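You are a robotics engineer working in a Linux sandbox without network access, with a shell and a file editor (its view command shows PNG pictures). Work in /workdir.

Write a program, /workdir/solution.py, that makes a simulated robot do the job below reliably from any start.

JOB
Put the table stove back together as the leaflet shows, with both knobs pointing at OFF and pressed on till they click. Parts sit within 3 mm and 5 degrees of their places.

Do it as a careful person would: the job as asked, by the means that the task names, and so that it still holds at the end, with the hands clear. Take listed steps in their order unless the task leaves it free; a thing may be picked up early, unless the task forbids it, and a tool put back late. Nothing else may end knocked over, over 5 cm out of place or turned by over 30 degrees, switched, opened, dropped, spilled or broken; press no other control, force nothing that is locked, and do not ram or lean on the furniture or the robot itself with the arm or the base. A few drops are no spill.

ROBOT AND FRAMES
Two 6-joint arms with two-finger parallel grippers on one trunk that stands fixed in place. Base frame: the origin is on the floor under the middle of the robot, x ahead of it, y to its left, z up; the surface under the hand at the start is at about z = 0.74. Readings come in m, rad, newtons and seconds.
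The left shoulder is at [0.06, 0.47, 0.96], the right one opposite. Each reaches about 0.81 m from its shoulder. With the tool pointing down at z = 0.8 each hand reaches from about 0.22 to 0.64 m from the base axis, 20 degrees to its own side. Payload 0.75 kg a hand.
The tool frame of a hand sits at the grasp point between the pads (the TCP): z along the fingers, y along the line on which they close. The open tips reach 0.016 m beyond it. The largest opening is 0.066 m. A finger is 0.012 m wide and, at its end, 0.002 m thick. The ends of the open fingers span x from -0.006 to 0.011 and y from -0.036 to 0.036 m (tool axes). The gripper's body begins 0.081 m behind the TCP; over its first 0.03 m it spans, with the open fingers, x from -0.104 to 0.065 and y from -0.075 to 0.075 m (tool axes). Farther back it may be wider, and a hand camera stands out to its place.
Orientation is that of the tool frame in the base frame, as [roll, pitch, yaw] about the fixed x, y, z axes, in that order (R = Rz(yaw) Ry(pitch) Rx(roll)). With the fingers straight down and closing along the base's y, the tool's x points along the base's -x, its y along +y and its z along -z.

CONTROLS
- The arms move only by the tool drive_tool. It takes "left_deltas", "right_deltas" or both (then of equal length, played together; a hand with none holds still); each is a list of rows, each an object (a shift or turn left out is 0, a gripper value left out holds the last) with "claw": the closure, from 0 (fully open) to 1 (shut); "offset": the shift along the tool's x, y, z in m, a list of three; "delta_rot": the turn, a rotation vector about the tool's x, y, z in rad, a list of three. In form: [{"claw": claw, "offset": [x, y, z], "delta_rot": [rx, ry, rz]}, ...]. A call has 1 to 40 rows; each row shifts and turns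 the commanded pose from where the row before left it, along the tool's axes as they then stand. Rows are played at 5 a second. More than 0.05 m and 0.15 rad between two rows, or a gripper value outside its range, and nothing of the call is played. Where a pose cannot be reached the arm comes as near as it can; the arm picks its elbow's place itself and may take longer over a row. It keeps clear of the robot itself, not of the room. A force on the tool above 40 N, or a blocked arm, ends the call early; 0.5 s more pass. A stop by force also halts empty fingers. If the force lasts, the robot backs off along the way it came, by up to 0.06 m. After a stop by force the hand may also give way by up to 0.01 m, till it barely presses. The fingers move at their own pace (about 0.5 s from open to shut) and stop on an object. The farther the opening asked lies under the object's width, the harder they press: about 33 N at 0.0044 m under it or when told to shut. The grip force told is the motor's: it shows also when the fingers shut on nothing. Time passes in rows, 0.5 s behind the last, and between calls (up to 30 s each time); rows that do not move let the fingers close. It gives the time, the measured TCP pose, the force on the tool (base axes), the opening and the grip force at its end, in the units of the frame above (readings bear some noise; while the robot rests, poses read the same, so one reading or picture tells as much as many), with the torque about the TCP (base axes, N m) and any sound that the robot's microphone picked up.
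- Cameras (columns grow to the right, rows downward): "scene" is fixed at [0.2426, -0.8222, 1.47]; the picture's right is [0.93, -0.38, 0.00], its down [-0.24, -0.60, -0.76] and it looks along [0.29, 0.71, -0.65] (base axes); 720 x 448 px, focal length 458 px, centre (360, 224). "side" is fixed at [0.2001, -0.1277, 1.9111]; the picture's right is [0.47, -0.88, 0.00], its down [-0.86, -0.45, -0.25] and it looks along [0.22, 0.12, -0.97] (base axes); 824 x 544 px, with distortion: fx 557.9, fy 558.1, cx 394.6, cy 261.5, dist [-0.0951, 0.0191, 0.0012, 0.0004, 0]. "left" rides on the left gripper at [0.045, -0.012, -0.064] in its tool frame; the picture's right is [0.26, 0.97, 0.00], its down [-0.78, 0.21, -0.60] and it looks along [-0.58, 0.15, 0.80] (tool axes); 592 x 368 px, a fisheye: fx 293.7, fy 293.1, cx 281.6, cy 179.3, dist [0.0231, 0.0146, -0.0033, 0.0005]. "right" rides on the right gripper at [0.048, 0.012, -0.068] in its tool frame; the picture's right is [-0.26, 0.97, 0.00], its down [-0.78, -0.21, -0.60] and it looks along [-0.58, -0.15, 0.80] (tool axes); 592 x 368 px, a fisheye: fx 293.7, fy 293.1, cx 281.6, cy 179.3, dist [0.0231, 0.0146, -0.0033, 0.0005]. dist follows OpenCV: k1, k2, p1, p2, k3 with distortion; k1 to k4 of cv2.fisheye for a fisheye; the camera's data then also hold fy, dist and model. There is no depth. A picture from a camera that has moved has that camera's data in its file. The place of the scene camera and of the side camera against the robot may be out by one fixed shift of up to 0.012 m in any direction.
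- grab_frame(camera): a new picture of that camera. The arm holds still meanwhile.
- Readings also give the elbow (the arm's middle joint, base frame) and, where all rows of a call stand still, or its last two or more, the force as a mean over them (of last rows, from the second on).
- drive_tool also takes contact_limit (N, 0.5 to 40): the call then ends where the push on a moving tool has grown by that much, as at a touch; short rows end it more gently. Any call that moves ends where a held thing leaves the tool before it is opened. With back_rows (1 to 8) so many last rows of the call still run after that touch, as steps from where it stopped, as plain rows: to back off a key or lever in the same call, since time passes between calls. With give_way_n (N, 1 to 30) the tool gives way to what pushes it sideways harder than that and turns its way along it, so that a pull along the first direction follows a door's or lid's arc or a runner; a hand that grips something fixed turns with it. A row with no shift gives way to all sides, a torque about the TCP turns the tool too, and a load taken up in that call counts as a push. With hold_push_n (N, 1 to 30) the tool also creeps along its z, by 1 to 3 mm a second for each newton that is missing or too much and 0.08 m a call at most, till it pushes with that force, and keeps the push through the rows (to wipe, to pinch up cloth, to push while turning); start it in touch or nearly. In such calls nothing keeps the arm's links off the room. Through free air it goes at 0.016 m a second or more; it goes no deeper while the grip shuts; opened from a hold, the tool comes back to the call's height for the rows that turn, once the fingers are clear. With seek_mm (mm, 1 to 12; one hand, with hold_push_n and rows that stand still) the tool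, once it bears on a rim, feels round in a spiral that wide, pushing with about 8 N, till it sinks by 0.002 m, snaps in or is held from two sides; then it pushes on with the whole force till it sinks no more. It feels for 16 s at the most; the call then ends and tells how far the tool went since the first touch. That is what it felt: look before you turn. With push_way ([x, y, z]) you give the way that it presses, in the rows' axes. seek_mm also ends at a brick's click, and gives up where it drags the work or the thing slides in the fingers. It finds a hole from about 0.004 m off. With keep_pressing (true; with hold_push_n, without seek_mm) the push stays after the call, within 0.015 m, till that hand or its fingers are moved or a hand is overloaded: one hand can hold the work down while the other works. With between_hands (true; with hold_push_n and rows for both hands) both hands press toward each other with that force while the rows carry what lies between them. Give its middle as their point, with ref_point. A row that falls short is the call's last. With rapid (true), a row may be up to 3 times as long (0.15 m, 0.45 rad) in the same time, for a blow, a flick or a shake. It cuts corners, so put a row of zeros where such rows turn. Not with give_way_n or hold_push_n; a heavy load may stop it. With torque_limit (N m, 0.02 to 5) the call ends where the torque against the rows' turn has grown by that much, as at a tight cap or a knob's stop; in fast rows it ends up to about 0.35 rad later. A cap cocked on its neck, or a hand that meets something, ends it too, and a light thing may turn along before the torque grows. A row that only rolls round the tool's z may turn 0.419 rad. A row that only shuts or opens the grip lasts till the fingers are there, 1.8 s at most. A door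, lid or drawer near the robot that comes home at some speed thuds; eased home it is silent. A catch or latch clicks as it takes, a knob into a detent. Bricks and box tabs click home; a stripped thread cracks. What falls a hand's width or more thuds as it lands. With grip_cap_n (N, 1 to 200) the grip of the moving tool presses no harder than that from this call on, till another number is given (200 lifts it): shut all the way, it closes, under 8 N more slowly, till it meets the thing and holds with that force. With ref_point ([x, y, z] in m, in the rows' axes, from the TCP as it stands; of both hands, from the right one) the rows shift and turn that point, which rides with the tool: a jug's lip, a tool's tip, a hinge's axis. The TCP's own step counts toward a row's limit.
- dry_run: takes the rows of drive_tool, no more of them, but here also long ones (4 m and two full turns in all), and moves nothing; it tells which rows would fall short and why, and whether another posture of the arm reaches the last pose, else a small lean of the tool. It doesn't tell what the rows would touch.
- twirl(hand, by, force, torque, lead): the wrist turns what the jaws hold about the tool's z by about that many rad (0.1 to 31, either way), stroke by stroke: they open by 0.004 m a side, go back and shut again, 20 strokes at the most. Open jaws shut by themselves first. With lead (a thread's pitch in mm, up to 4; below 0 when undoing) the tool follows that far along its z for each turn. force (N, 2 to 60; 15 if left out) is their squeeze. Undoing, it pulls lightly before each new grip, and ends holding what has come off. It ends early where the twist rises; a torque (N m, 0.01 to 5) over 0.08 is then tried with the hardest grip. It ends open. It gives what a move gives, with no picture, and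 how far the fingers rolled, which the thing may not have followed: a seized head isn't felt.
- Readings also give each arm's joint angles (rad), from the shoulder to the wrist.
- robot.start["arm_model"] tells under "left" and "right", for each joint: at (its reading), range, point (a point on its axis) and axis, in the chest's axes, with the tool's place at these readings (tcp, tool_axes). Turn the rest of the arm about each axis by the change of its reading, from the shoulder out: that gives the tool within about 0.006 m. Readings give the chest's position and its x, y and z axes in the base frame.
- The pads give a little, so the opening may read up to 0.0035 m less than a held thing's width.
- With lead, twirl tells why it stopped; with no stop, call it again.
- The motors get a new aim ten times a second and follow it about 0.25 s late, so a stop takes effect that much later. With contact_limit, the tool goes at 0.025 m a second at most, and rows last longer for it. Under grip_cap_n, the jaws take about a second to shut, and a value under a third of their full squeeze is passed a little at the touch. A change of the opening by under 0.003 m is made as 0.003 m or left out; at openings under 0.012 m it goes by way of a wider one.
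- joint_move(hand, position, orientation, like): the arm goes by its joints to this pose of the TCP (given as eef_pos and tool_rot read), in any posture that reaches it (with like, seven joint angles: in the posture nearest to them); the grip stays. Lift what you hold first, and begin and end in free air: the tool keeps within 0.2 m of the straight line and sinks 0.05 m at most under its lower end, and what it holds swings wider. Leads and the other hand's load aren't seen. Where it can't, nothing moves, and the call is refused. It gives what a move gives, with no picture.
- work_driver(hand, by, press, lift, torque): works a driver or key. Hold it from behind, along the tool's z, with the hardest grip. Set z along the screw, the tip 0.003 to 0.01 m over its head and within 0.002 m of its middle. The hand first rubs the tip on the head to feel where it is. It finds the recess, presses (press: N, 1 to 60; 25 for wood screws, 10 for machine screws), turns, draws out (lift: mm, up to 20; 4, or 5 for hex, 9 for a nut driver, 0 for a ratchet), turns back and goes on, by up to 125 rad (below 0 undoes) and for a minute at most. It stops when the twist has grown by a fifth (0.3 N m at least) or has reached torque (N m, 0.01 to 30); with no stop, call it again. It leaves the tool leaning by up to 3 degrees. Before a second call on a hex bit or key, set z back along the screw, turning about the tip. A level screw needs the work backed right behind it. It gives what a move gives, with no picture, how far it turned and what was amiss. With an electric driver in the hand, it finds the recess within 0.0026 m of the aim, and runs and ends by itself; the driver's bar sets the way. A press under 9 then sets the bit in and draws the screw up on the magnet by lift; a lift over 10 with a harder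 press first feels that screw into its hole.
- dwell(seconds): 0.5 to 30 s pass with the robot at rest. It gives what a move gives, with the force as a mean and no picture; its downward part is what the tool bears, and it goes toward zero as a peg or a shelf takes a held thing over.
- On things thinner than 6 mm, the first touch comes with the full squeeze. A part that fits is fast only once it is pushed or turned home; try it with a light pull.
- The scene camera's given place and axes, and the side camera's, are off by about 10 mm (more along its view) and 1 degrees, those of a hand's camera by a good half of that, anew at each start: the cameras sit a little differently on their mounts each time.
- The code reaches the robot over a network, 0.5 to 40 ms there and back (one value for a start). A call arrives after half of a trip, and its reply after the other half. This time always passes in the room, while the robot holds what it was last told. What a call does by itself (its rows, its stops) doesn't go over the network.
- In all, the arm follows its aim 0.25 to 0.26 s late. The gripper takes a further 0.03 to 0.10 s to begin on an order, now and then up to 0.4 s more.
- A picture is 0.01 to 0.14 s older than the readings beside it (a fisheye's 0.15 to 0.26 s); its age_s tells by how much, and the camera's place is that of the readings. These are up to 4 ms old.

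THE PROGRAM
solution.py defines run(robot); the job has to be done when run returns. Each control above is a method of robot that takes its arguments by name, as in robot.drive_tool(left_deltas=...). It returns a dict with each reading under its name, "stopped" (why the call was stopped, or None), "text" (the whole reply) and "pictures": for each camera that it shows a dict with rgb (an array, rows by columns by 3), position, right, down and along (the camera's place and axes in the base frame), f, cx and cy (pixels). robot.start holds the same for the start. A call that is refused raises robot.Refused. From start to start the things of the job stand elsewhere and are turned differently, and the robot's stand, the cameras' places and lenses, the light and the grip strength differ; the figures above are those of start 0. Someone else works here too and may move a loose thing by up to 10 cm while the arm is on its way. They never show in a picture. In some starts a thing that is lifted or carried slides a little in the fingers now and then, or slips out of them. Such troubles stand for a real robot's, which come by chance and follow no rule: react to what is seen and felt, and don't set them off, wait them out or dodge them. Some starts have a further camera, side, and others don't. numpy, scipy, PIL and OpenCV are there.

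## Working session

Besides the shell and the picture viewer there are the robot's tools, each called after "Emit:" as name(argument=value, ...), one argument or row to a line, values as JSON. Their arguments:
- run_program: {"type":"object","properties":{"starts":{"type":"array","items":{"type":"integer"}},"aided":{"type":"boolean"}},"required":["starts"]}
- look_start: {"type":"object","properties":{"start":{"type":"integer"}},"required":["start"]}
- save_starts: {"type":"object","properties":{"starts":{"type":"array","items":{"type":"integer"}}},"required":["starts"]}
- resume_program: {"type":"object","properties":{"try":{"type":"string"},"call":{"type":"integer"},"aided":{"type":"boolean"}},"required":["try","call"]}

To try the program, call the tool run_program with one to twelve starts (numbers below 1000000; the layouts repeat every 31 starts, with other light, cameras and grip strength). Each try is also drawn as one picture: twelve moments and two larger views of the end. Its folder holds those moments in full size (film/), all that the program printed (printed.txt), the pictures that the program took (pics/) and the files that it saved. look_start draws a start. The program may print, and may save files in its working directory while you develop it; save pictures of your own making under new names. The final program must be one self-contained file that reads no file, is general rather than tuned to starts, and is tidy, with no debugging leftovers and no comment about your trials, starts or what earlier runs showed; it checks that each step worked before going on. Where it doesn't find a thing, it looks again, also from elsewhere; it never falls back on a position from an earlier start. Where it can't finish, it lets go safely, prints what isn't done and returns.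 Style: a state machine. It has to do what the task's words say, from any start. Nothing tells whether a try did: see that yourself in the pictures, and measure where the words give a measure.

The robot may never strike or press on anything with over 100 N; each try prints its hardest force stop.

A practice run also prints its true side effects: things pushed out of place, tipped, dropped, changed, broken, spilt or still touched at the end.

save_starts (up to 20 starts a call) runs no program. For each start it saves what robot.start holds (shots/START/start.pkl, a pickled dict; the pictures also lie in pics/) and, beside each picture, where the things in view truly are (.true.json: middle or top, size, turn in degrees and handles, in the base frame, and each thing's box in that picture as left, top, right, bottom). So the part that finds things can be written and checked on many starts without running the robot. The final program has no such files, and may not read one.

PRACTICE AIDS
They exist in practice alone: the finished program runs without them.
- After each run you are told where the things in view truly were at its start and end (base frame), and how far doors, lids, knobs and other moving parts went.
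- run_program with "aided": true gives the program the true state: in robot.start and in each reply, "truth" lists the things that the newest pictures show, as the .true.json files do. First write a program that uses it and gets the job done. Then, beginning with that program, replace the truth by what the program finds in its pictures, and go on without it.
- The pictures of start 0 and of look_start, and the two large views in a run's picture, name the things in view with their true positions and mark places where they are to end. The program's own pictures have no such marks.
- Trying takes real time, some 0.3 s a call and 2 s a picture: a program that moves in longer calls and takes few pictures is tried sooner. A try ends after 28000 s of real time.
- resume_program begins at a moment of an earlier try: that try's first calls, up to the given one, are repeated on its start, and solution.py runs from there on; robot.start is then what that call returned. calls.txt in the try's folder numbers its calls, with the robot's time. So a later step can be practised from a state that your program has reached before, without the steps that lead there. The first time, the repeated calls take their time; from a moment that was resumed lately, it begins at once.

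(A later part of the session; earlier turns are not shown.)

```bash
cd /workdir/dev; cat p6_room.py p7_find.py
```

```text
# ---------------------------------------------------------------------------
# The room: what stands where, and ways for the hands that keep clear of it
# ---------------------------------------------------------------------------

BODY_POINTS = np.array([(x, y, z) for z in (-81, -111) for x in np.linspace(-104, 65, 8) for y in np.linspace(-75, 75, 7)
                        if z == -81 or abs(y) == 75 or x in (-104, 65)]
                       + [(x, y, z) for x, z in ((38, -72), (58, -57)) for y in (-25, 0, 25)]
                       + [(45 * math.cos(k), 45 * math.sin(k), z) for z in (-155, -200) for k in range(6)]) * MM
GAZE_START, GAZE = np.array([0.0475, 0, -0.0675]), unit(np.array([-0.5, 0, 0.87]))
BACK = pose([0, 0, -0.022])
SHUT_TIPS = np.concatenate([finger_corners(0, side, np.arange(16, 0, -0.25) * MM).reshape(-1, 3) for side in (1, -1)])
# Ways through the air: the least height, and the wrist's reach halfway (None: by way of the hand's home)
WAYS = [*itertools.product((0, 0.86, 0.89, 0.92, 0.96, 1.0), (0.7, 0.53, 0.45)), (0.92, None), (1.0, None), (1.05, None)]
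STANDS = [(-0.1, 0.19), (-0.1, 0.125), (-0.1, -0.125), (-0.1, -0.19)]


def finger_points(opening):
    depths = np.array([16, 10, 3, -5, -14, -24, -36, -50, -64]) * MM
    return np.concatenate([finger_corners(opening, side, depths).reshape(-1, 3) for side in (1, -1)])


def hand_points(opening):
    return np.vstack([BODY_POINTS, finger_points(opening)])


def carried(tools, points):
    """The points as each of the tool poses carries them."""
    return points @ tools[..., :3, :3].swapaxes(-1, -2) + tools[..., None, :3, 3]


def distance_to(frame, points, low, high, radius=None):
    """How far the points are from a box, or from a cylinder between two heights; below 0 inside it."""
    local = apply(inverse(frame), points)
    if radius is None:
        beyond = np.maximum(np.array(low) - local, local - np.array(high))
    else:
        beyond = np.stack([np.hypot(local[..., 0], local[..., 1]) - radius,
                           np.maximum(low - local[..., 2], local[..., 2] - high)], -1)
    return np.linalg.norm(np.maximum(beyond, 0), axis=-1) + np.minimum(beyond.max(-1), 0)


def shortage(value, wanted, least):
    """A cost: 0 from the wanted value on, 1 at the least that will do, and very high below that."""
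    share = np.maximum(wanted - value, 0) / (wanted - least)
    return share ** 2 + 100 * np.maximum(share - 1, 0)


def pokes(arm, point):
    """Tool poses that bring the lowest corner of the shut fingers to the point."""
    x, y, _ = point - SHOULDERS[arm.name]
    tools = np.array([pose(axes=tool_axes(math.atan2(y, x) + heading, lean))
                      for heading in span(45 * DEG, 15 * DEG) for lean in np.arange(0, 56, 5) * DEG])
    tips = carried(tools, SHUT_TIPS)
    tools[:, :3, 3] = point - tips[range(len(tools)), tips[..., 2].argmin(1)]
    return tools


def driven_to(tools, seat, way):
    """How far along the way, from its seat, the shut fingers inside a bowl make it stand at least."""
    points = carried(tools, SHUT_TIPS) - seat[:3, 3]
    radii = np.interp(points[..., 2], *BOWL_WALL.T, right=1)
    return (points @ way - np.sqrt(np.maximum(radii ** 2 - (points @ np.cross(UP, way)) ** 2, 0))).max(-1)


class Plan:
    """The arm for a part, its tool in the part's frame, and that frame where it is taken and where it goes."""

    def __init__(self, cost, arm, kind, grasp, start, goal, final):
        self.cost, self.arm = cost, arm
        self.take, self.hold, self.give = kind.takes[grasp], kind.holds[grasp], kind.gives[grasp]
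        self.start, self.goal, self.final = start, goal, final
        self.mouth = STOVE_Z + (kind.mouth if final else 0)


class Room:
    def __init__(self):
        self.stove, self.stove_known = pose([0.58, 0, STOVE_Z]), False
        self.parts = parts_in_order()

    def move_stove(self, stove):
        """The stove stands elsewhere now, and the parts in their seats with it."""
        for part in self.parts:
            if part.seated:
                part.place = stove @ inverse(self.stove) @ part.place
        self.stove = stove

    def gaps(self, points, ignored=None):
        """How far sets of points stay from the stove, its leaflet, the robot's deck and the parts."""
        half = apply(inverse(self.stove), points)
        half[..., 1] = abs(half[..., 1])
        gaps = [distance_to(self.stove, points, (-0.131, -0.236, -0.1), (0.131, 0.236, 0)),
                distance_to(self.stove, points, (0.16, -0.23, -0.1), (0.5, 0.23, 0.2)),
                distance_to(pose(np.array([*LUG, 0]) * MM), abs(half - np.array([*WELLS['left'], 0]) * MM), 0, 0.007, 0.008),
                distance_to(pose(np.array([*SPINDLES['left'], 0]) * MM), half, 0, 0.016, 0.004),
                distance_to(pose(), points, (-1, -1, 0), (0.18, 1, 0.835))]
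        gaps += [distance_to(part.place, points, 0, part.kind.height, part.kind.radius)
                 for part in self.parts if part.place is not None and part is not ignored]
        return np.min([gap.min(-1) for gap in gaps], 0)

    def clearance(self, points, ignored=None):
        """The same with the boards, and with what may lie on the table beyond them."""
        beyond = abs(apply(inverse(self.stove), points)[..., 1]) - 0.52
        floor = BOARD_Z + np.clip(beyond, 0, 0.045)
        return np.minimum(self.gaps(points, ignored), (points[..., 2] - floor).min(-1))

    def gaze(self, arm, aim, heading, lean, distance):
        """A safe pose near the wished one from which the hand's camera looks at the aim."""
        wishes = np.array(list(itertools.product(span(60 * DEG, 15 * DEG), np.arange(-10, 61, 5) * DEG, (0, 0.03, 0.07))))
        tools = np.array([pose(aim, tool_axes(heading + h, l)) @ pose(-GAZE_START - (distance + d) * GAZE) for h, l, d in wishes])
        costs = (abs(wishes - [0, lean, 0]) @ [1, 2, 5] + 3 * shortage(arm.freedom(tools), 0.25, 0.03)
                 + 3 * shortage(self.clearance(carried(tools, hand_points(FULL_OPENING))), 0.045, 0.025))
        return tools[costs.argmin()] if costs.min() < 8 else None

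    def route(self, arm, target, load):
        """The joint angles to pass on the first of the ways to the target that keeps hand and load clear."""
        points = np.vstack([hand_points(arm.opening), load])
        ends = np.array([arm.tool, target])
        at_ends = self.clearance(carried(ends, points))
        best, most = None, 0.002
        for height, reach in WAYS:
            first, last = (arm.drawn_in(shifted(end, max(height - end[2, 3], 0) * UP), max(norm(arm.wrist(end)), 0.595))
                           for end in ends)
            halfway = arm.tool_at(arm.joints_for(np.array([first, last])).mean(0))
            middle = [arm.home] if reach is None else [arm.drawn_in(halfway, reach)] * (norm(arm.wrist(halfway)) > reach)
            stops = np.clip(arm.joints_for(np.array([first, *middle, last, target])), JOINT_LOW, JOINT_HIGH)
            tools = np.array([arm.tool_at(a + share * (b - a)) for a, b in zip([arm.joints, *stops], stops)
                              for share in np.linspace(0, 1, 2 + int(abs(b - a).max() / 0.04))])
            unavoidable = (at_ends - 0.003 + 0.25 * np.linalg.norm(tools[:, None, :3, 3] - ends[:, :3, 3], axis=2)).min(1)
            rooms = self.clearance(carried(tools, points))
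            room = rooms[rooms < unavoidable].min(initial=0.02)
            if room >= 0.02:
                return stops
            if room > most:
                best, most = stops, room + 0.002
        return best

    def hand_cost(self, arm, tools, part):
        """How awkward the tool poses are for the arm, and how near its body comes to things."""
        joints = arm.joints_for(tools)
        return (shortage(arm.freedom(tools), 0.4, 0.0) + shortage(arm.freedom(tools @ BACK), 0.3, 0.0)
                + 0.1 * abs(joints[..., 3]) + 0.04 * abs(joints[..., 5])
                + shortage(self.clearance(carried(tools, BODY_POINTS), part), 0.03, 0.002))

    def take_cost(self, arm, part, starts):
        """The cost of each grasp on the part, for each of the frames by which it may be taken."""
        kind = part.kind
        tools = starts @ kind.takes[:, None]
        fingers = carried(tools, finger_points(kind.opening))
        floor = apply(part.place, kind.hull)[:, 2].min()
        return (self.hand_cost(arm, tools, part) + shortage(self.gaps(fingers, part), 0.012, -0.002)
                + shortage(fingers[..., 2].min(-1) - floor, 0.002, -0.001) + 2 * starts[:, 2, 1] ** 2)

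    def push(self, arm, part, offset):
        """The way in which to push a bowl that is so far off its seat, and the tool's pose at the end of the push."""
        seat, pushes = part.seat(self.stove), []
        for turn in span(45 * DEG, 15 * DEG):
            way = rot_z(turn) @ unit(-offset)
            tools = pokes(arm, seat[:3, 3] + 0.055 * way + 0.014 * UP)
            tools[:, :3, 3] -= driven_to(tools, seat, way)[:, None] * way
            costs = (self.hand_cost(arm, tools, part) + shortage(arm.freedom(pose(-0.012 * way) @ tools), 0.1, 0.0) + 4 * turn ** 2
                     + 700 * abs(driven_to(pose(0.001 * UP) @ tools, seat, way)))
            pushes.append((costs.min(), way, tools[costs.argmin()]))
        cost, way, tool = min(pushes, key=lambda push: push[0])
        note(f'  push cost {cost:.1f} lean {tilt_of(-tool)/DEG:.0f} way', way[:2] * 10)  #dbg
        return (way, tool) if cost < 8 else None

    def goals(self, part):
        """The frames in which the part may be set down, with their costs: its seat, or a free spot on the stove."""
        seats = part.seat(self.stove) @ (TURNS_BETWEEN_LUGS if part.kind is BOWL else part.kind.turns)
        goals = [(seats, 0, True)]
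        if part.kind in BURNERS.values():
            goals += [(seats @ pose(rise * UP), 100 * rise, True) for rise in (0.009, 0.017)]
        if part.kind in CAPS.values():
            goals += [(seats @ pose(tilt * part.kind.radius * UP, rot_y(-tilt)), 15 * tilt, True) for tilt in (5 * DEG, 10 * DEG)]
        if tilt_of(part.start()) > 35 * DEG:
            for x, y in STANDS:
                stand = self.stove @ pose([x, y, 0])
                if self.gaps(apply(stand, part.kind.hull) + 0.03 * UP, part) > 0.02 and (y > 0) == (part.side == 'left'):
                    goals.append((stand @ ALL_TURNS, 0.5 + 3 * (0.19 - abs(y)), False))
        return goals

    def plan(self, arms, part, near=None):
        """The best way to take the part and set it down: unlike those that failed, and with a tool pose like near."""
        kind, plans = part.kind, []
        starts = part.start() @ kind.turns

        def unlike(tool):
            return np.linalg.norm((starts @ kind.takes[:, None] - tool)[..., :3, :3], axis=(2, 3))

        liking = sum(np.maximum(1 - unlike(tool), 0) for _, tool in part.failures[-3:]) + (0 if near is None else 0.3 * unlike(near))
        for arm in arms:
            takes = self.take_cost(arm, part, starts) + (0 if arm.name == part.side else 0.3)
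            for goals, extra, final in self.goals(part) if takes.min() < 5 else ():
                gives = self.hand_cost(arm, goals @ kind.gives[:, None], part)
                costs = takes + (kind.costs * (1 if final else 0.3) + gives.min(1) + extra)[:, None]
                costs = np.where(costs < 8, costs + liking, math.inf)
                k, turn = np.unravel_index(costs.argmin(), costs.shape)
                plans.append(Plan(costs[k, turn], arm, kind, k, starts[turn], goals[gives[k].argmin()], final))
        return min((plan for plan in plans if plan.cost < math.inf), key=lambda plan: plan.cost, default=None)


# ---------------------------------------------------------------------------
# Finding the stove, and the arms' errors from pictures of it
# ---------------------------------------------------------------------------

def search_stove(view, shape, guess, reach, turn):
    """The best fit of the stove within that reach and turn of a guess."""
    step = max(0.005, reach / 30)
    places = grid(guess, span(reach, step), span(reach, step), yaws=span(turn, 2.5 * DEG))
    outline = [column[::2] for column in shape.outline(view, guess)]
    starts = peaks(places, view.scan(outline, places, 4), 5, 0.012)
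    fits = [fit([view], shape, place, 0.03, 0.07, (16, 12, 9, 7, 5, 3, 2, 2)) for place in starts]
    return max(fits, key=lambda found: found.met, default=Fit(guess))


def level_stove(views, shape, guesses):
    """The level stove, near one of the guesses, that suits the views best."""
    fits = [fit(views, shape, pose([*guess[:2, 3], STOVE_Z], rot_z(yaw_of(guess))), (0.01, 0.01, 0.0002),
                (0.0002, 0.0002, 0.03), (8, 6, 4, 3, 2)) for guess in guesses]
    best = max(fits, key=lambda found: found.met * (found.quality > 0.55))
    return best.place if best.quality > 0.55 else guesses[0]


def calibrate(arms, sightings, stove):
    """Sets the arms' errors so that all sightings (arm, joints, stove from the camera, its information)
    agree on one level stove, and gives that stove."""
    size = len(ERROR_SIZES)
    state = np.concatenate([arm.errors for arm in arms] + [stove[:2, 3], [yaw_of(stove)]])
    stiffness = np.concatenate([1 / ERROR_SIZES ** 2 for _ in arms] + [np.zeros(3)])

    def adopt(values):
        for k, arm in enumerate(arms):
            arm.set_errors(values[k * size:(k + 1) * size])
        place = pose([*values[-3:-1], STOVE_Z], rot_z(values[-1]))
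        return place, np.array([difference(place, arm.tool_at(joints) @ arm.mount @ seen)
                                for arm, joints, seen, _ in sightings])

    floor = np.diag([0.0004 ** 2] * 3 + [0.001 ** 2] * 3)
    weights = np.array([np.linalg.inv(0.5 * np.linalg.inv(sighting[3] + np.eye(6)) + floor) for sighting in sightings])
    trust = np.ones(len(sightings))
    for _ in range(5):
        misses = adopt(state)[1]
        gains = np.stack([adopt(state + 1e-6 * e)[1] - misses for e in np.eye(len(state))], -1) / 1e-6
        weighted = gains.swapaxes(1, 2) @ weights * trust[:, None, None]
        state = state - np.linalg.solve((weighted @ gains).sum(0) + np.diag(stiffness + 1e-6),
                                        (weighted @ misses[..., None]).sum(0)[:, 0] + stiffness * state)
        stove, misses = adopt(state)
        squares = np.einsum('ni,nij,nj->n', misses, weights, misses)
        trust = 1 / (1 + squares / 40)
    return stove


# ---------------------------------------------------------------------------
# Finding the parts
# ---------------------------------------------------------------------------

def likely_places(views, shape, guesses, reach, step, rises=(0,)):
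    """Places round the guesses, with their quick scores in the views."""
    places, scores = [], []
    for guess in guesses:
        places.append(grid(guess, span(reach, step), span(reach, step), rises))
        scores.append(np.zeros(len(places[-1])))
        for view in views:
            blur = min(max(round(0.6 * step * view.focal[0] / norm(guess[:3, 3] - view.camera[:3, 3])), 1.5), 4)
            outline = shape.outline(view, guess)
            outline = [column[::1 + len(column) // 70] for column in outline]
            scores[-1] += np.maximum(view.scan(outline, places[-1], blur), 0) * view.tint(shape, places[-1])
    return np.concatenate(places), np.concatenate(scores)


def best_fit(views, shape, guesses, reach, step, rises=(0,), shift=0.004, turn=0.08):
    """The best fit of the shape within that reach of one of the guesses."""
    places, scores = likely_places(views, shape, guesses, reach, step, rises)
    each = len(places) // len(guesses)
    tops = sorted((first + scores[first:first + each].argmax() for first in range(0, len(places), each)),
                  key=lambda k: -scores[k])
    starts = list(places[tops[:3]]) + peaks(places, scores, 3, 2 * step)[1:]
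    fits = [fit(views, shape, start, shift, turn, (7, 5, 4, 3, 2, 2)) for start in starts]
    for found in fits:
        found.score *= np.mean([view.tint(shape, found.place[None]) for view in views])
    strains = [8 * abs(found.place[2, 3] - start[2, 3]) + 0.2 * norm(found.place[:3, 2] - start[:3, 2])
               for found, start in zip(fits, starts)]
    return fits[np.argmax([found.score - strain for found, strain in zip(fits, strains)])]


def ground(stove, point):
    """The spot under a point, on the stove or else between table and board."""
    x, y, _ = apply(inverse(stove), point)
    return np.array([*point[:2], STOVE_Z if abs(x) < 0.13 and abs(y) < 0.235 else (TABLE_Z + BOARD_Z) / 2])


def seeing(views, kind, place):
    """The views that show most of a part at that place, the nearest first."""
    hull = apply(place, kind.hull)
    distances = [norm(view.camera[:3, 3] - place[:3, 3]) for view in views]
    return [views[k] for k in np.argsort(distances)
            if distances[k] < 0.42 and views[k].sees(views[k].project(hull)).mean() > 0.5][:3]


def sightings(views, kind, stove, centre, reach):
    """The fits of a kind of part within that reach of a centre, wherever the views may show one."""
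    tile, found = 0.06, []
    spots = [ground(stove, place[:3, 3]) for place in grid(pose(centre), span(reach, tile), span(reach, tile))]
    spots = [spot for spot in spots if min(norm((spot - shoulder)[:2]) for shoulder in SHOULDERS.values()) < 0.82
             and 0.18 < spot[0] and abs(apply(inverse(stove), spot)[1]) < 0.62]
    for view in views:
        guesses = [pose(spot) for spot in spots if seeing([view], kind, pose(spot))]
        seeds = peaks(*likely_places([view], kind.shape, guesses, tile / 2, 0.004), 3, 1.2 * kind.radius) if guesses else []
        for seed in seeds:
            if all(norm((seed[:3, 3] - other.place[:3, 3])[:2]) > 0.012 or other.score < 0.6 for other in found):
                postures, around = kind.postures(seed[:3, 3]), 0.021 if len(kind.tilts) > 1 else 0.009
                first = best_fit([view], kind.shape, postures, around, 0.003, turn=0.15)
                if first.score > 0.4:
                    found.append(closer_fit(seeing(views, kind, first.place) or [view], kind, stove, first.place))
    return found


def closer_fit(views, kind, stove, guess):
    """The best fit of a part close to a guess, resting in whichever way."""
    guesses = [guess] + kind.postures(ground(stove, apply(guess, kind.middle)))
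    found = best_fit(views, kind.shape, guesses, 0.008, 0.002, (-0.003, 0.003), 0.005, 0.12)
    if kind is SUPPORT:
        turned = [found.place @ pose(axes=rot_z(yaw)) for yaw in np.arange(0, kind.repeat, 2 * DEG)]
        found = max(found, best_fit(views, kind.shape, turned, 0, 0.002), key=lambda found: found.score)
    return found


def fit_in_hand(view, kind, tool, held):
    """The best fit of a held part, which may have slid down or swung since it was last seen."""
    expected, best, most = tool @ inverse(held), None, -math.inf
    loose = ((0, -5, 5), (0, -5, 5, -10, 10)) if kind is BOWL else ((0,), (0,))
    swings, turn = ((0,), 0.015) if kind.family in ('cap', 'knob') else ((0, -8, 8, -18, 18), 0.035)
    for slide, swung, droop, aside in itertools.product((0, 3, 6, 10), swings, *loose):
        turned = tool @ pose(PAD + [aside * MM, 0, 0], rot_x(droop * DEG) @ rot_y(swung * DEG)) @ pose(-PAD) @ inverse(held)
        found = fit([view], kind.shape, shifted(turned, -slide * MM * UP), 0.002 if kind is BOWL else 0.0013, turn, (7, 5, 3, 2))
        step = difference(expected @ pose(kind.middle), found.place @ pose(kind.middle))
        worth = found.score - (5 if kind is BOWL else 10) * norm(step[:3]) - 0.25 * norm(step[3:5])
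        if worth > most:
            best, most = found, worth
    return best


def bowl_offset(view, part, stove):
    """How far a bowl in its well is from the jet's axis, or None where the view does not show both."""
    def near(shape, place, rise, turn):
        return max((fit([view], shape, start, (0.003, 0.003, rise), turn, (5, 4, 3, 2, 2))
                    for start in grid(place, span(0.002, 0.002), span(0.002, 0.002))), key=lambda found: found.met)

    bowl = near(BOWL.shape, part.seat(stove), 0.0015, 0.002)
    jet = near(jet_shape(part.side), pose(bowl.place[:3, 3] - BOWL.seat * UP), 1e-5, 1e-5)
    note(f'  bowl q{bowl.quality:.2f}/{bowl.met} jet q{jet.quality:.2f}/{jet.met}', (bowl.place[:3, 3] - jet.place[:3, 3])[:2] * 1000, (jet.place[:3, 3] + BOWL.seat * UP - part.seat(stove)[:3, 3]) * 1000, true_of(JOB[0], view, BOWL, part.seat(stove))); keep(view, BOWL, bowl.place, 'bowl')  #dbg
    if bowl.quality > 0.5 and jet.quality > 0.5 and jet.met > 7:
        return (bowl.place[:3, 3] - jet.place[:3, 3]) * [1, 1, 0]
    return None


def overlap(kind, place, other):
    """Whether a part of that kind at that place would stand where another part stands."""
    if other.place is None or other.seated and kind.family != other.kind.family:
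        return False
    apart = norm((apply(place, kind.middle) - apply(other.place, other.kind.middle))[:2])
    if SUPPORT in (kind, other.kind) and min(kind.radius, other.kind.radius) < 0.04:
        return False
    return apart < 0.7 * (kind.radius + other.kind.radius)
```

```bash
cd /workdir/dev; cp -r /workdir/dev /tmp/dev_backup_ctx 2>/dev/null; cp ../solution.py /workdir/dev/final_before_tidy.py; for f in p1_geom p2_shape p3_view p4_things p5_arm p6_room p7_find p8_job; do awk -v f=$f 'length>120 && !/#dbg$/ {print f": "FNR": "$0}' $f.py; done; cat p1_geom.py
```

```text
p3_view: 183:                 found.append((np.hstack([gain, np.cross(points, gain)]), *view.edges(pixels, normals, kinds[use], reach)))
p4_things: 161: BOWL = Kind('drip bowl', bowl_shape(), [(45, 0), (75, 16.6), (75, 18.6)], (0,), 0, bowl_grasps(), (0.6, 15), 22, 10, -16.6)
p4_things: 210:     steps = ({'left': BOWL, 'right': BOWL}, BURNERS, CAPS, {'left': SUPPORT, 'right': SUPPORT}, {'left': KNOB, 'right': KNOB})
p5_arm: 78:         return shifted(tool, min(math.sqrt(max(reach ** 2 - z ** 2, 0)) / math.hypot(x, y) - 1, 0) * np.array([x, y, 0]))
p5_arm: 143:             gains = np.stack([miss - self.miss(target, point, self.joints + 1e-4 * e) / slack for e in np.eye(6)], 1) / 1e-4
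p5_arm: 148:                 turns[used] = np.linalg.solve(gains[:, used].T @ gains[:, used] + 100 * np.eye(used.sum()), gains[:, used].T @ miss)
p5_arm: 188:         fits = [fit(views, Fingers, place, 0.006, 0.007, (6, 4, 3, 2, 2), told) for place in peaks(places, scores, 4, 0.003)]
p6_room: 7: BODY_POINTS = np.array([(x, y, z) for z in (-81, -111) for x in np.linspace(-104, 65, 8) for y in np.linspace(-75, 75, 7)
p6_room: 15: WAYS = [*itertools.product((0, 0.86, 0.89, 0.92, 0.96, 1.0), (0.7, 0.53, 0.45)), (0.92, None), (1.0, None), (1.05, None)]
p6_room: 95:                 distance_to(pose(np.array([*LUG, 0]) * MM), abs(half - np.array([*WELLS['left'], 0]) * MM), 0, 0.007, 0.008),
p6_room: 110:         wishes = np.array(list(itertools.product(span(60 * DEG, 15 * DEG), np.arange(-10, 61, 5) * DEG, (0, 0.03, 0.07))))
p6_room: 111:         tools = np.array([pose(aim, tool_axes(heading + h, l)) @ pose(-GAZE_START - (distance + d) * GAZE) for h, l, d in wishes])
p6_room: 126:             middle = [arm.home] if reach is None else [arm.drawn_in(halfway, reach)] * (norm(arm.wrist(halfway)) > reach)
p6_room: 130:             unavoidable = (at_ends - 0.003 + 0.25 * np.linalg.norm(tools[:, None, :3, 3] - ends[:, :3, 3], axis=2)).min(1)
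p6_room: 162:             costs = (self.hand_cost(arm, tools, part) + shortage(arm.freedom(pose(-0.012 * way) @ tools), 0.1, 0.0) + 4 * turn ** 2
p6_room: 176:             goals += [(seats @ pose(tilt * part.kind.radius * UP, rot_y(-tilt)), 15 * tilt, True) for tilt in (5 * DEG, 10 * DEG)]
p6_room: 180:                 if self.gaps(apply(stand, part.kind.hull) + 0.03 * UP, part) > 0.02 and (y > 0) == (part.side == 'left'):
p6_room: 192:         liking = sum(np.maximum(1 - unlike(tool), 0) for _, tool in part.failures[-3:]) + (0 if near is None else 0.3 * unlike(near))
p7_find: 109:         seeds = peaks(*likely_places([view], kind.shape, guesses, tile / 2, 0.004), 3, 1.2 * kind.radius) if guesses else []
p7_find: 135:         turned = tool @ pose(PAD + [aside * MM, 0, 0], rot_x(droop * DEG) @ rot_y(swung * DEG)) @ pose(-PAD) @ inverse(held)
p7_find: 136:         found = fit([view], kind.shape, shifted(turned, -slide * MM * UP), 0.002 if kind is BOWL else 0.0013, turn, (7, 5, 3, 2))
p8_job: 43:                 state = self.finish if self.troubles > MOST_TROUBLES else self.let_down if state == self.put_back else self.recover
p8_job: 105:             if part is None or found.score < 0.53 + 0.06 * sum(norm(found.place[:3, 3] - spot) < 0.02 for spot, _ in part.failures):
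p8_job: 115:                 aside = [0 if part.place is None else apply(inverse(self.room.stove), part.place[:3, 3])[1] for part in (left, right)]
p8_job: 173:         self.adopt([(kind, found) for kind in kinds for found in sightings(views, kind, stove, stove[:3, 3], 0.6)], parts)
p8_job: 219:                     yield self.look_at(arm, ground(stove, part.last_seen), math.atan2(y, x) + turn * DEG, 10 * DEG, 0.25)
p8_job: 255:             self.travel(arm, shifted(before, max(apply(part.place, part.kind.hull)[:, 2].max() + 0.038 - before[2, 3], 0.012) * UP))
p8_job: 283:         self.held = plan.hold if part.kind is BOWL else nudged(plan.hold @ pose(PAD), step * [1, 0, 1, 0, 1, 0]) @ pose(-PAD)
p8_job: 446:         """Pushes the bowl from inside with the shut fingers: farther where a push fell short, less where it overshot."""
import itertools
import math

import cv2
import numpy as np
from scipy.spatial.transform import Rotation

# ---------------------------------------------------------------------------
# Poses: 4 x 4 matrices, lengths in metres, angles in radians
# ---------------------------------------------------------------------------

UP = np.array([0.0, 0.0, 1.0])
DEG = math.pi / 180
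MM = 0.001


def rot(vector):
    return cv2.Rodrigues(np.asarray(vector, float))[0]


def rotvec(matrix):
    return Rotation.from_matrix(matrix).as_rotvec()


def rot_x(angle):
    c, s = math.cos(angle), math.sin(angle)
    return np.array([[1.0, 0, 0], [0, c, -s], [0, s, c]])


def rot_y(angle):
    c, s = math.cos(angle), math.sin(angle)
    return np.array([[c, 0, s], [0, 1.0, 0], [-s, 0, c]])


def rot_z(angle):
    c, s = math.cos(angle), math.sin(angle)
    return np.array([[c, -s, 0], [s, c, 0], [0, 0, 1.0]])


def pose(position=(0, 0, 0), axes=None):
    result = np.eye(4)
    result[:3, 3] = position
    if axes is not None:
        result[:3, :3] = axes
    return result


def inverse(frame):
    return pose(-frame[:3, :3].T @ frame[:3, 3], frame[:3, :3].T)


def apply(frame, points):
    return np.asarray(points, float) @ frame[:3, :3].T + frame[:3, 3]


def nudged(frame, step):
    """The frame shifted by step[:3] and turned by step[3:], both in its own axes."""
    return frame @ pose(step[:3], rot(step[3:]))


def difference(frame, other):
    """The step that nudges the frame onto the other."""
    between = inverse(frame) @ other
    return np.concatenate([between[:3, 3], rotvec(between[:3, :3])])


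def shifted(frame, shift):
    return pose(frame[:3, 3] + shift, frame[:3, :3])


def blend(start, end, share):
    turn = rotvec(start[:3, :3].T @ end[:3, :3])
    return pose(start[:3, 3] + share * (end[:3, 3] - start[:3, 3]), start[:3, :3] @ rot(share * turn))


def norm(vector):
    return float(np.linalg.norm(vector))


def unit(vector):
    return vector / (np.linalg.norm(vector, axis=-1, keepdims=True) + 1e-12)


def wrap(angle, period=2 * math.pi):
    return (angle + period / 2) % period - period / 2


def tilt_of(frame):
    return math.acos(max(-1.0, min(1.0, frame[2, 2])))


def swing(start, end):
    """The shortest turn that takes one direction to another."""
    axis = np.cross(start, end)
    if norm(axis) < 1e-9 and start @ end < 0:
        return rot(unit(np.cross(start, [0.6, 0.7, 0.3])) * math.pi)
    return rot(unit(axis) * math.atan2(norm(axis), start @ end))


def levelled(frame):
    return pose(frame[:3, 3], swing(frame[:3, 2], UP) @ frame[:3, :3])


def yaw_of(frame):
    axes = levelled(frame)
    return math.atan2(axes[1, 0], axes[0, 0])
```

```bash
cd /workdir/dev; cat p2_shape.py p3_view.py
```

```text
# ---------------------------------------------------------------------------
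# Shapes: the edges by which each thing is known in a picture (sizes in mm)
# ---------------------------------------------------------------------------

NONE, ANY, DARK, LIGHT, BRASS = range(-1, 4)


def contrast(slopes, kinds):
    """How well changes of colour across edges, inward, suit their kinds. Brass is yellow, or else it glares."""
    brighter = slopes.mean(-1)
    brass = np.maximum(slopes @ np.float32([0.6, 0.4, -1]), 0.7 * brighter)
    return np.choose(kinds, [np.sqrt((slopes * slopes).mean(-1)), -brighter, brighter, brass])


class Shape:
    """Points on edges, each with the normals of its two faces and the contrast that it shows."""

    def __init__(self):
        self.table = np.zeros((0, 18))
        self.cylinders, self.screens = [], []
        self.colour, self.surface, self.normals = None, np.zeros((0, 3)), np.zeros((0, 3))

    def paint(self, colour, rings):
        """Rings (radius, z, rise of the normal) of points on the surface that show a colour."""
        spokes = [(rot_z(k * math.pi / 4)[:, 0], *ring) for ring in rings for k in range(8)]
        self.colour = colour
        self.surface = np.array([radius * out + z * UP for out, radius, z, _ in spokes]) * MM
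        self.normals = np.array([rise * UP if rise else out for out, _, _, rise in spokes])

    def painted(self, view, place):
        """The coloured points that face the camera."""
        eye = apply(inverse(place), view.camera[:3, 3])
        return self.surface[((unit(eye - self.surface) * self.normals).sum(1) > 0.3) & ~self.hides(self.surface, eye)]

    def add(self, points, tangents, face_a, face_b, outward, fillet, rim, crease):
        """rim is the contrast where one face is in view, crease where both are."""
        rows = np.zeros((len(points), 18))
        for k, value in enumerate((points * MM, tangents, face_a, face_b, outward)):
            rows[:, 3 * k:3 * k + 3] = value
        rows[:, 15:] = fillet * MM, rim, crease
        self.table = np.vstack([self.table, rows])

    def circle(self, radius, z, count, facing, rim, crease=NONE, wall=1, fillet=0.0, centre=(0, 0)):
        """The edge between a level face (facing up or down) and a wall that faces out (1) or in (-1)."""
        angle = (np.arange(count) + 0.5) * 2 * math.pi / count
        radial = np.stack([np.cos(angle), np.sin(angle), 0 * angle], 1)
        points = np.array([*centre, z - facing * fillet]) + (radius - wall * fillet) * radial
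        self.add(points, np.cross(UP, radial), facing * UP, wall * radial, wall * radial + facing * UP,
                 fillet, rim, crease)

    def cylinder(self, radius, low, high, count, rim, crease=NONE, fillet=0.0, centre=(0, 0), ends=(1, -1)):
        for facing in ends:
            self.circle(radius, high if facing > 0 else low, count, facing, rim, crease, 1, fillet, centre)
        self.cylinders.append((np.array(centre) * MM, radius * MM, low * MM, high * MM, rim))

    def line(self, start, end, count, face_a, face_b, rim, crease=NONE, fillet=0.0, outward=None):
        start, end, face_a, face_b = (np.array(v, float) for v in (start, end, face_a, face_b))
        share = (np.arange(count)[:, None] + 0.5) / count
        points = start + share * (end - start) - fillet * (face_a + face_b)
        self.add(points, unit(end - start), face_a, face_b, face_a + face_b if outward is None else outward,
                 fillet, rim, crease)

    def mark(self, corners, z, counts, contrast):
        """A flat mark on a level face; its corners run anticlockwise."""
        for k, count in enumerate(counts):
            start, end = np.array([*corners[k], z]), np.array([*corners[(k + 1) % len(corners)], z])
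            self.line(start, end, count, UP, UP, NONE, contrast, outward=np.cross(end - start, UP))

    def plate(self, corners, counts, thickness, heading, contrast, fillet=0.0):
        """An upright plate; its corners (along the heading, up) run anticlockwise."""
        along, across = rot_z(heading)[:, 0], rot_z(heading)[:, 1]
        for k, count in enumerate(counts):
            start, end = (c[0] * along + c[1] * UP for c in (corners[k], corners[(k + 1) % len(corners)]))
            for side in (across, -across):
                half = side * thickness / 2
                self.line(start + half, end + half, count, side, unit(np.cross(across, end - start)), contrast,
                          fillet=fillet)

    def outline(self, view, place):
        """Points, tangents and contrasts of the edges that face the camera; the inside is on the left."""
        table, eye = self.table, apply(inverse(place), view.camera[:3, 3])
        sight = unit(table[:, :3] - eye)
        shown = ((sight * table[:, 6:9]).sum(1) < 0).astype(int) + ((sight * table[:, 9:12]).sum(1) < 0)
        kinds = np.choose(shown, [NONE, table[:, 16], table[:, 17]]).astype(int)
        normal = unit(np.cross(sight, table[:, 3:6]))
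        outward = np.where((shown == 2)[:, None] & (table[:, 15:16] == 0), table[:, 12:15] - table[:, 6:9] * (
            table[:, 12:15] * table[:, 6:9]).sum(1, keepdims=True), table[:, 12:15])
        sign = np.sign((normal * outward).sum(1, keepdims=True))
        bulge = np.where((shown == 1)[:, None], normal * sign, unit(table[:, 12:15]))
        points, tangents, kinds = [table[:, :3] + bulge * table[:, 15:16]], [table[:, 3:6] * sign], [kinds]
        for centre, radius, low, high, rim in self.cylinders:
            toward = eye[:2] - centre
            if norm(toward) > 1.3 * radius and high - low > 5 * MM:
                heights = np.linspace(low + 2 * MM, high - 2 * MM, max(2, round((high - low) / (3 * MM))))
                for side in (1, -1):
                    angle = math.atan2(toward[1], toward[0]) + side * math.acos(radius / norm(toward))
                    points.append(np.array([*centre, 0]) + radius * rot_z(angle)[:, 0] + heights[:, None] * UP)
                    tangents.append(np.tile(side * UP, (len(heights), 1)))
                    kinds.append(np.full(len(heights), rim))
        points, tangents, kinds = np.concatenate(points), np.concatenate(tangents), np.concatenate(kinds)
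        keep = (kinds != NONE) & ~self.hides(points, eye)
        return points[keep], tangents[keep], kinds[keep]

    def hides(self, points, eye, foreign=False):
        """Which points lie behind the shape's cylinders, or, if they are not its own, behind its screens."""
        margin = (1.5 if foreign else -0.8) * MM
        ray = eye - points
        rise = np.where(abs(ray[:, 2]) < 1e-9, 1e-9, ray[:, 2])
        hidden = np.zeros(len(points), bool)
        for centre, radius, low, high, *_ in self.cylinders + self.screens * foreign:
            enter, leave = np.sort([(low - margin - points[:, 2]) / rise, (high + margin - points[:, 2]) / rise], 0)
            enter, leave = np.maximum(enter, 0), np.minimum(leave, 1)
            offset, flat = points[:, :2] - centre, ray[:, :2]
            nearest = np.clip(-(offset * flat).sum(1) / ((flat * flat).sum(1) + 1e-12), enter, leave)
            hidden |= (enter < leave) & (np.linalg.norm(offset + nearest[:, None] * flat, axis=1) < radius + margin)
        return hidden


# ---------------------------------------------------------------------------
# Pictures of the hand cameras, and the fitting of shapes to them
# ---------------------------------------------------------------------------

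FINGER_SECTIONS = np.array([  # z, then the spans in x and, from the tip's inner face, in y
    (16, -0.3, 9.5, 0, 2.1), (-18, -12.7, 16.3, 3.4, 16.8), (-22, -14, 24, 3.8, 22), (-30, -17, 29, 4.6, 28),
    (-44, -22, 30, 6, 34), (-66, -30, 20, 8, 50)]) * MM


def finger_corners(opening, side, depths):
    """The four corners of a finger's section at each of the depths, in the tool frame."""
    spans = [np.interp(-depths, -FINGER_SECTIONS[:, 0], FINGER_SECTIONS[:, k]) for k in range(5)]
    return np.stack([np.stack([spans[x], side * (opening / 2 + spans[y]), spans[0]], 1)
                     for x in (1, 2) for y in (3, 4)], 1)


class Fingers:
    """The outline of the fingers, by which a camera's place on its hand is found."""

    @staticmethod
    def outline(view, _):
        points, tangents = [], []
        for side in (1, -1):
            near, far = (np.array([x, side * view.opening / 2, 0.016]) for x in (0.0095, -0.0003))
            outer = near + [0, side * 0.0021, 0]
            back, inner = np.array([0.2, side * 0.432, -1]), np.array([-0.363, side * 0.1, -1])
            for start, end, count in ((outer + 0.024 * back, outer + 0.001 * back, 14),
                                      (0.88 * near + 0.12 * far, 0.12 * near + 0.88 * far, 6),
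                                      (far + 0.002 * inner, far + 0.05 * inner, 16)):
                points.append(np.linspace(start, end, count))
                tangents.append(np.tile(side * unit(end - start), (count, 1)))
        points = np.concatenate(points)
        return points, np.concatenate(tangents), np.full(len(points), DARK)


class View:
    """One fisheye picture. camera is its pose in the room; clear marks the pixels that may be trusted."""

    def __init__(self, picture, opening):
        self.opening = opening
        self.image = cv2.GaussianBlur(picture['rgb'].astype(np.float32), (0, 0), 0.7)
        self.focal = np.array([picture['f'], picture['fy']])
        self.centre = np.array([picture['cx'], picture['cy']])
        self.lens = np.array(picture['dist'])
        left, _, right = np.linalg.svd(np.array([picture['right'], picture['down'], picture['along']]).T)
        self.camera = pose(picture['position'], left @ right)
        rows, columns = np.mgrid[:self.image.shape[0], :self.image.shape[1]]
        self.field = np.hypot(columns - self.centre[0], rows - self.centre[1]) < 1.1 * self.focal[0]
        self.field[:3] = self.field[-30:] = self.field[:, :3] = self.field[:, -3:] = False
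        self.clear = self.field
        self.covers = []
        self.slopes = {}
        red, green, blue = np.moveaxis(self.image, -1, 0)
        warmth, brightness = (red - blue) / (red + blue + 1), self.image.mean(-1)
        self.colours = {BRASS: np.maximum(1.4 * (warmth > 0.37), 0.85 * ((red > 230) & (green > 205))),
                        DARK: (warmth < 0.3) & (brightness < 0.62 * np.percentile(brightness[self.field], 80))}

    def pixels(self, points):
        """Where points in the camera's frame show."""
        radius = np.hypot(points[..., 0], points[..., 1]) + 1e-12
        angle = np.arctan2(radius, points[..., 2])
        square, k = angle * angle, self.lens
        scale = angle * (1 + square * (k[0] + square * (k[1] + square * (k[2] + square * k[3])))) / radius
        return points[..., :2] * scale[..., None] * self.focal + self.centre

    def project(self, points):
        return self.pixels(apply(inverse(self.camera), points))

    def cells(self, pixels):
        rows, columns = self.clear.shape
        return (np.clip(np.rint(pixels[..., 1]), 0, rows - 1).astype(int),
                np.clip(np.rint(pixels[..., 0]), 0, columns - 1).astype(int))

    def sees(self, pixels):
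        return self.clear[self.cells(pixels)]

    def mask_fingers(self, mount):
        mask = np.zeros(self.clear.shape, np.uint8)
        for side in (1, -1):
            corners = finger_corners(self.opening, side, np.arange(0.016, -0.0661, -0.002))
            corners = np.rint(self.pixels(apply(inverse(mount), corners))).astype(np.int32)
            for k in range(len(corners) - 1):
                cv2.fillConvexPoly(mask, cv2.convexHull(corners[k:k + 2].reshape(-1, 2)), 1)
        self.clear = self.field & (cv2.dilate(mask, np.ones((7, 7), np.uint8)) == 0)

    def covered(self, points):
        """Which points of the room lie behind one of the covers, the other things that are in view."""
        hidden = np.zeros(len(points), bool)
        for shape, place in self.covers:
            back = inverse(place)
            hidden |= shape.hides(apply(back, points), apply(back, self.camera[:3, 3]), foreign=True)
        return hidden

    def pixels_and_normals(self, points, tangents):
        pixels = self.pixels(points)
        along = unit(self.pixels(points + 1e-4 * tangents) - pixels)
        return pixels, np.stack([-along[..., 1], along[..., 0]], -1)

    def edges(self, pixels, normals, kinds, reach):
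        """Offsets and strengths of the three best edges of the wanted contrast along each normal."""
        steps = np.arange(-reach - 1.5, reach + 1.6, 0.5)
        lines = pixels[:, None] + steps[None, :, None] * normals[:, None]
        along = np.stack([normals[:, 1], -normals[:, 0]], -1)[:, None]
        profile = sum(cv2.remap(self.image, (lines + aside * along).astype(np.float32), None, cv2.INTER_LINEAR,
                                borderMode=cv2.BORDER_REPLICATE) for aside in (-1.2, 0, 1.2)) / 3
        response = contrast((profile[:, :-4] - profile[:, 4:]) / 2, kinds[:, None])
        before, here, after = response[:, :-2], response[:, 1:-1], response[:, 2:]
        peak = (here > before) & (here >= after) & (here > 1.2) & self.sees(lines[:, 3:-3])
        offsets = steps[3:-3] + 0.25 * (before - after) / np.minimum(before - 2 * here + after, -1e-6)
        strengths = np.where(peak, here, 0)
        best = np.argsort(-strengths, 1)[:, :3]
        return np.take_along_axis(np.where(peak, offsets, 0), best, 1), np.take_along_axis(strengths, best, 1)

    def tint(self, shape, places):
        """At each of the places, which differ by shifts alone: how far the shape's surface shows its colour."""
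        if shape.colour is None:
            return np.ones(len(places))
        points = shape.painted(self, places[0])
        cells = self.cells(self.project(points @ places[0, :3, :3].T + places[:, None, :3, 3]))
        clear = self.clear[cells]
        return np.minimum(((self.colours[shape.colour][cells] * clear).sum(1) + 0.3) / (0.87 * clear.sum(1) + 0.6), 1)

    def scan(self, outline, places, blur):
        """A quick score of an outline at each of many places in the room."""
        if blur not in self.slopes:
            soft = cv2.GaussianBlur(np.log(self.image + 25), (0, 0), blur) * (blur * 0.3)
            self.slopes[blur] = cv2.Sobel(soft, -1, 1, 0), cv2.Sobel(soft, -1, 0, 1)
        across, down = self.slopes[blur]
        points, tangents, kinds = outline
        scores = []
        for first in range(0, len(places), 1000):
            seen = inverse(self.camera) @ places[first:first + 1000]
            axes = seen[:, :3, :3].transpose(0, 2, 1)
            pixels, normals = self.pixels_and_normals(points @ axes + seen[:, None, :3, 3], tangents @ axes)
            cells = self.cells(pixels)
            rightward, downward = across[cells], down[cells]
            inward = contrast(-rightward * normals[..., :1] - downward * normals[..., 1:], kinds)
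            sideways = contrast(rightward * normals[..., 1:] - downward * normals[..., :1], ANY)
            scores.append(((inward - sideways) / (abs(inward) + sideways + 0.1) * self.clear[cells]).mean(1))
        return np.concatenate(scores)


class Fit:
    """A fitted place, the information behind it, and how many of the edges in view were met."""

    def __init__(self, place, information=None, met=0, shown=0):
        self.place, self.information, self.met = place, information, met
        self.quality = met / max(shown, 1)
        self.score = met / (shown + 15)

    @property
    def convincing(self):
        return self.score > 0.33 and self.quality > 0.5


def nearest_edges(offsets, strengths, shifts, scale):
    misses = offsets - shifts[:, None]
    weights = strengths / (strengths + 4) * np.sqrt(strengths / (strengths.max(1, keepdims=True) + 1e-6))
    weights = weights / (1 + (misses / scale) ** 2) ** 2
    best = np.arange(len(shifts)), weights.argmax(1)
    return misses[best], weights[best]


def fit(views, shape, place, shift, turn, reaches=(8, 5, 3, 2), prior=None):
    """Moves a place until the shape's outline lies on edges in the views.

    shift and turn tell how far the truth may be from the prior, along and about the room's axes."""
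    prior = place if prior is None else prior
    to_room = np.kron(np.eye(2), prior[:3, :3])
    stiffness = to_room.T @ np.diag(1 / np.concatenate([np.ones(3) * shift, np.ones(3) * turn]) ** 2) @ to_room
    for reach in reaches:
        found = []
        for view in views:
            seen = inverse(view.camera) @ place
            points, tangents, kinds = shape.outline(view, place)
            pixels, normals = view.pixels_and_normals(apply(seen, points), tangents @ seen[:3, :3].T)
            use = view.sees(pixels) & ~view.covered(apply(place, points))
            if use.sum() >= 4:
                points, pixels, normals = points[use], pixels[use], normals[use]
                moved = view.pixels(apply(seen, points + 1e-5 * np.eye(3)[:, None]))
                gain = ((moved - pixels) * normals).sum(-1).T / 1e-5
                found.append((np.hstack([gain, np.cross(points, gain)]), *view.edges(pixels, normals, kinds[use], reach)))
        if not found:
            return Fit(place)
        gains, offsets, strengths = (np.concatenate(column) for column in zip(*found))
        step, strain = np.zeros(6), difference(prior, place)
        for scale in (1, 0.7, 0.5, 0.4):
            misses, weights = nearest_edges(offsets, strengths, gains @ step, scale * reach)
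            information = (gains.T * weights) @ gains
            step += np.linalg.solve(information + stiffness, (gains.T * weights) @ misses - stiffness @ (strain + step))
        place = nudged(place, step)
    return Fit(place, information, int(((abs(misses) < 1) & (weights > 0.1)).sum()), len(misses))


def grid(frame, xs, ys, zs=(0,), yaws=(0,)):
    """The frame, shifted along the room's axes and turned about the vertical in all of these ways."""
    shifts = np.stack(np.meshgrid(xs, ys, zs), -1).reshape(-1, 3)
    places = np.repeat([pose(frame[:3, 3], rot_z(yaw) @ frame[:3, :3]) for yaw in yaws], len(shifts), 0)
    places[:, :3, 3] += np.tile(shifts, (len(yaws), 1))
    return places


def span(reach, step):
    count = round(reach / step)
    return np.arange(-count, count + 1) * step


def peaks(places, scores, count, apart):
    """The best places that lie apart from one another."""
    found, scores = [], scores.copy()
    while len(found) < count and scores.max() > 0:
        found.append(places[scores.argmax()])
        scores[np.linalg.norm(places[:, :3, 3] - found[-1][:3, 3], axis=1) < apart] = 0
    return found
```

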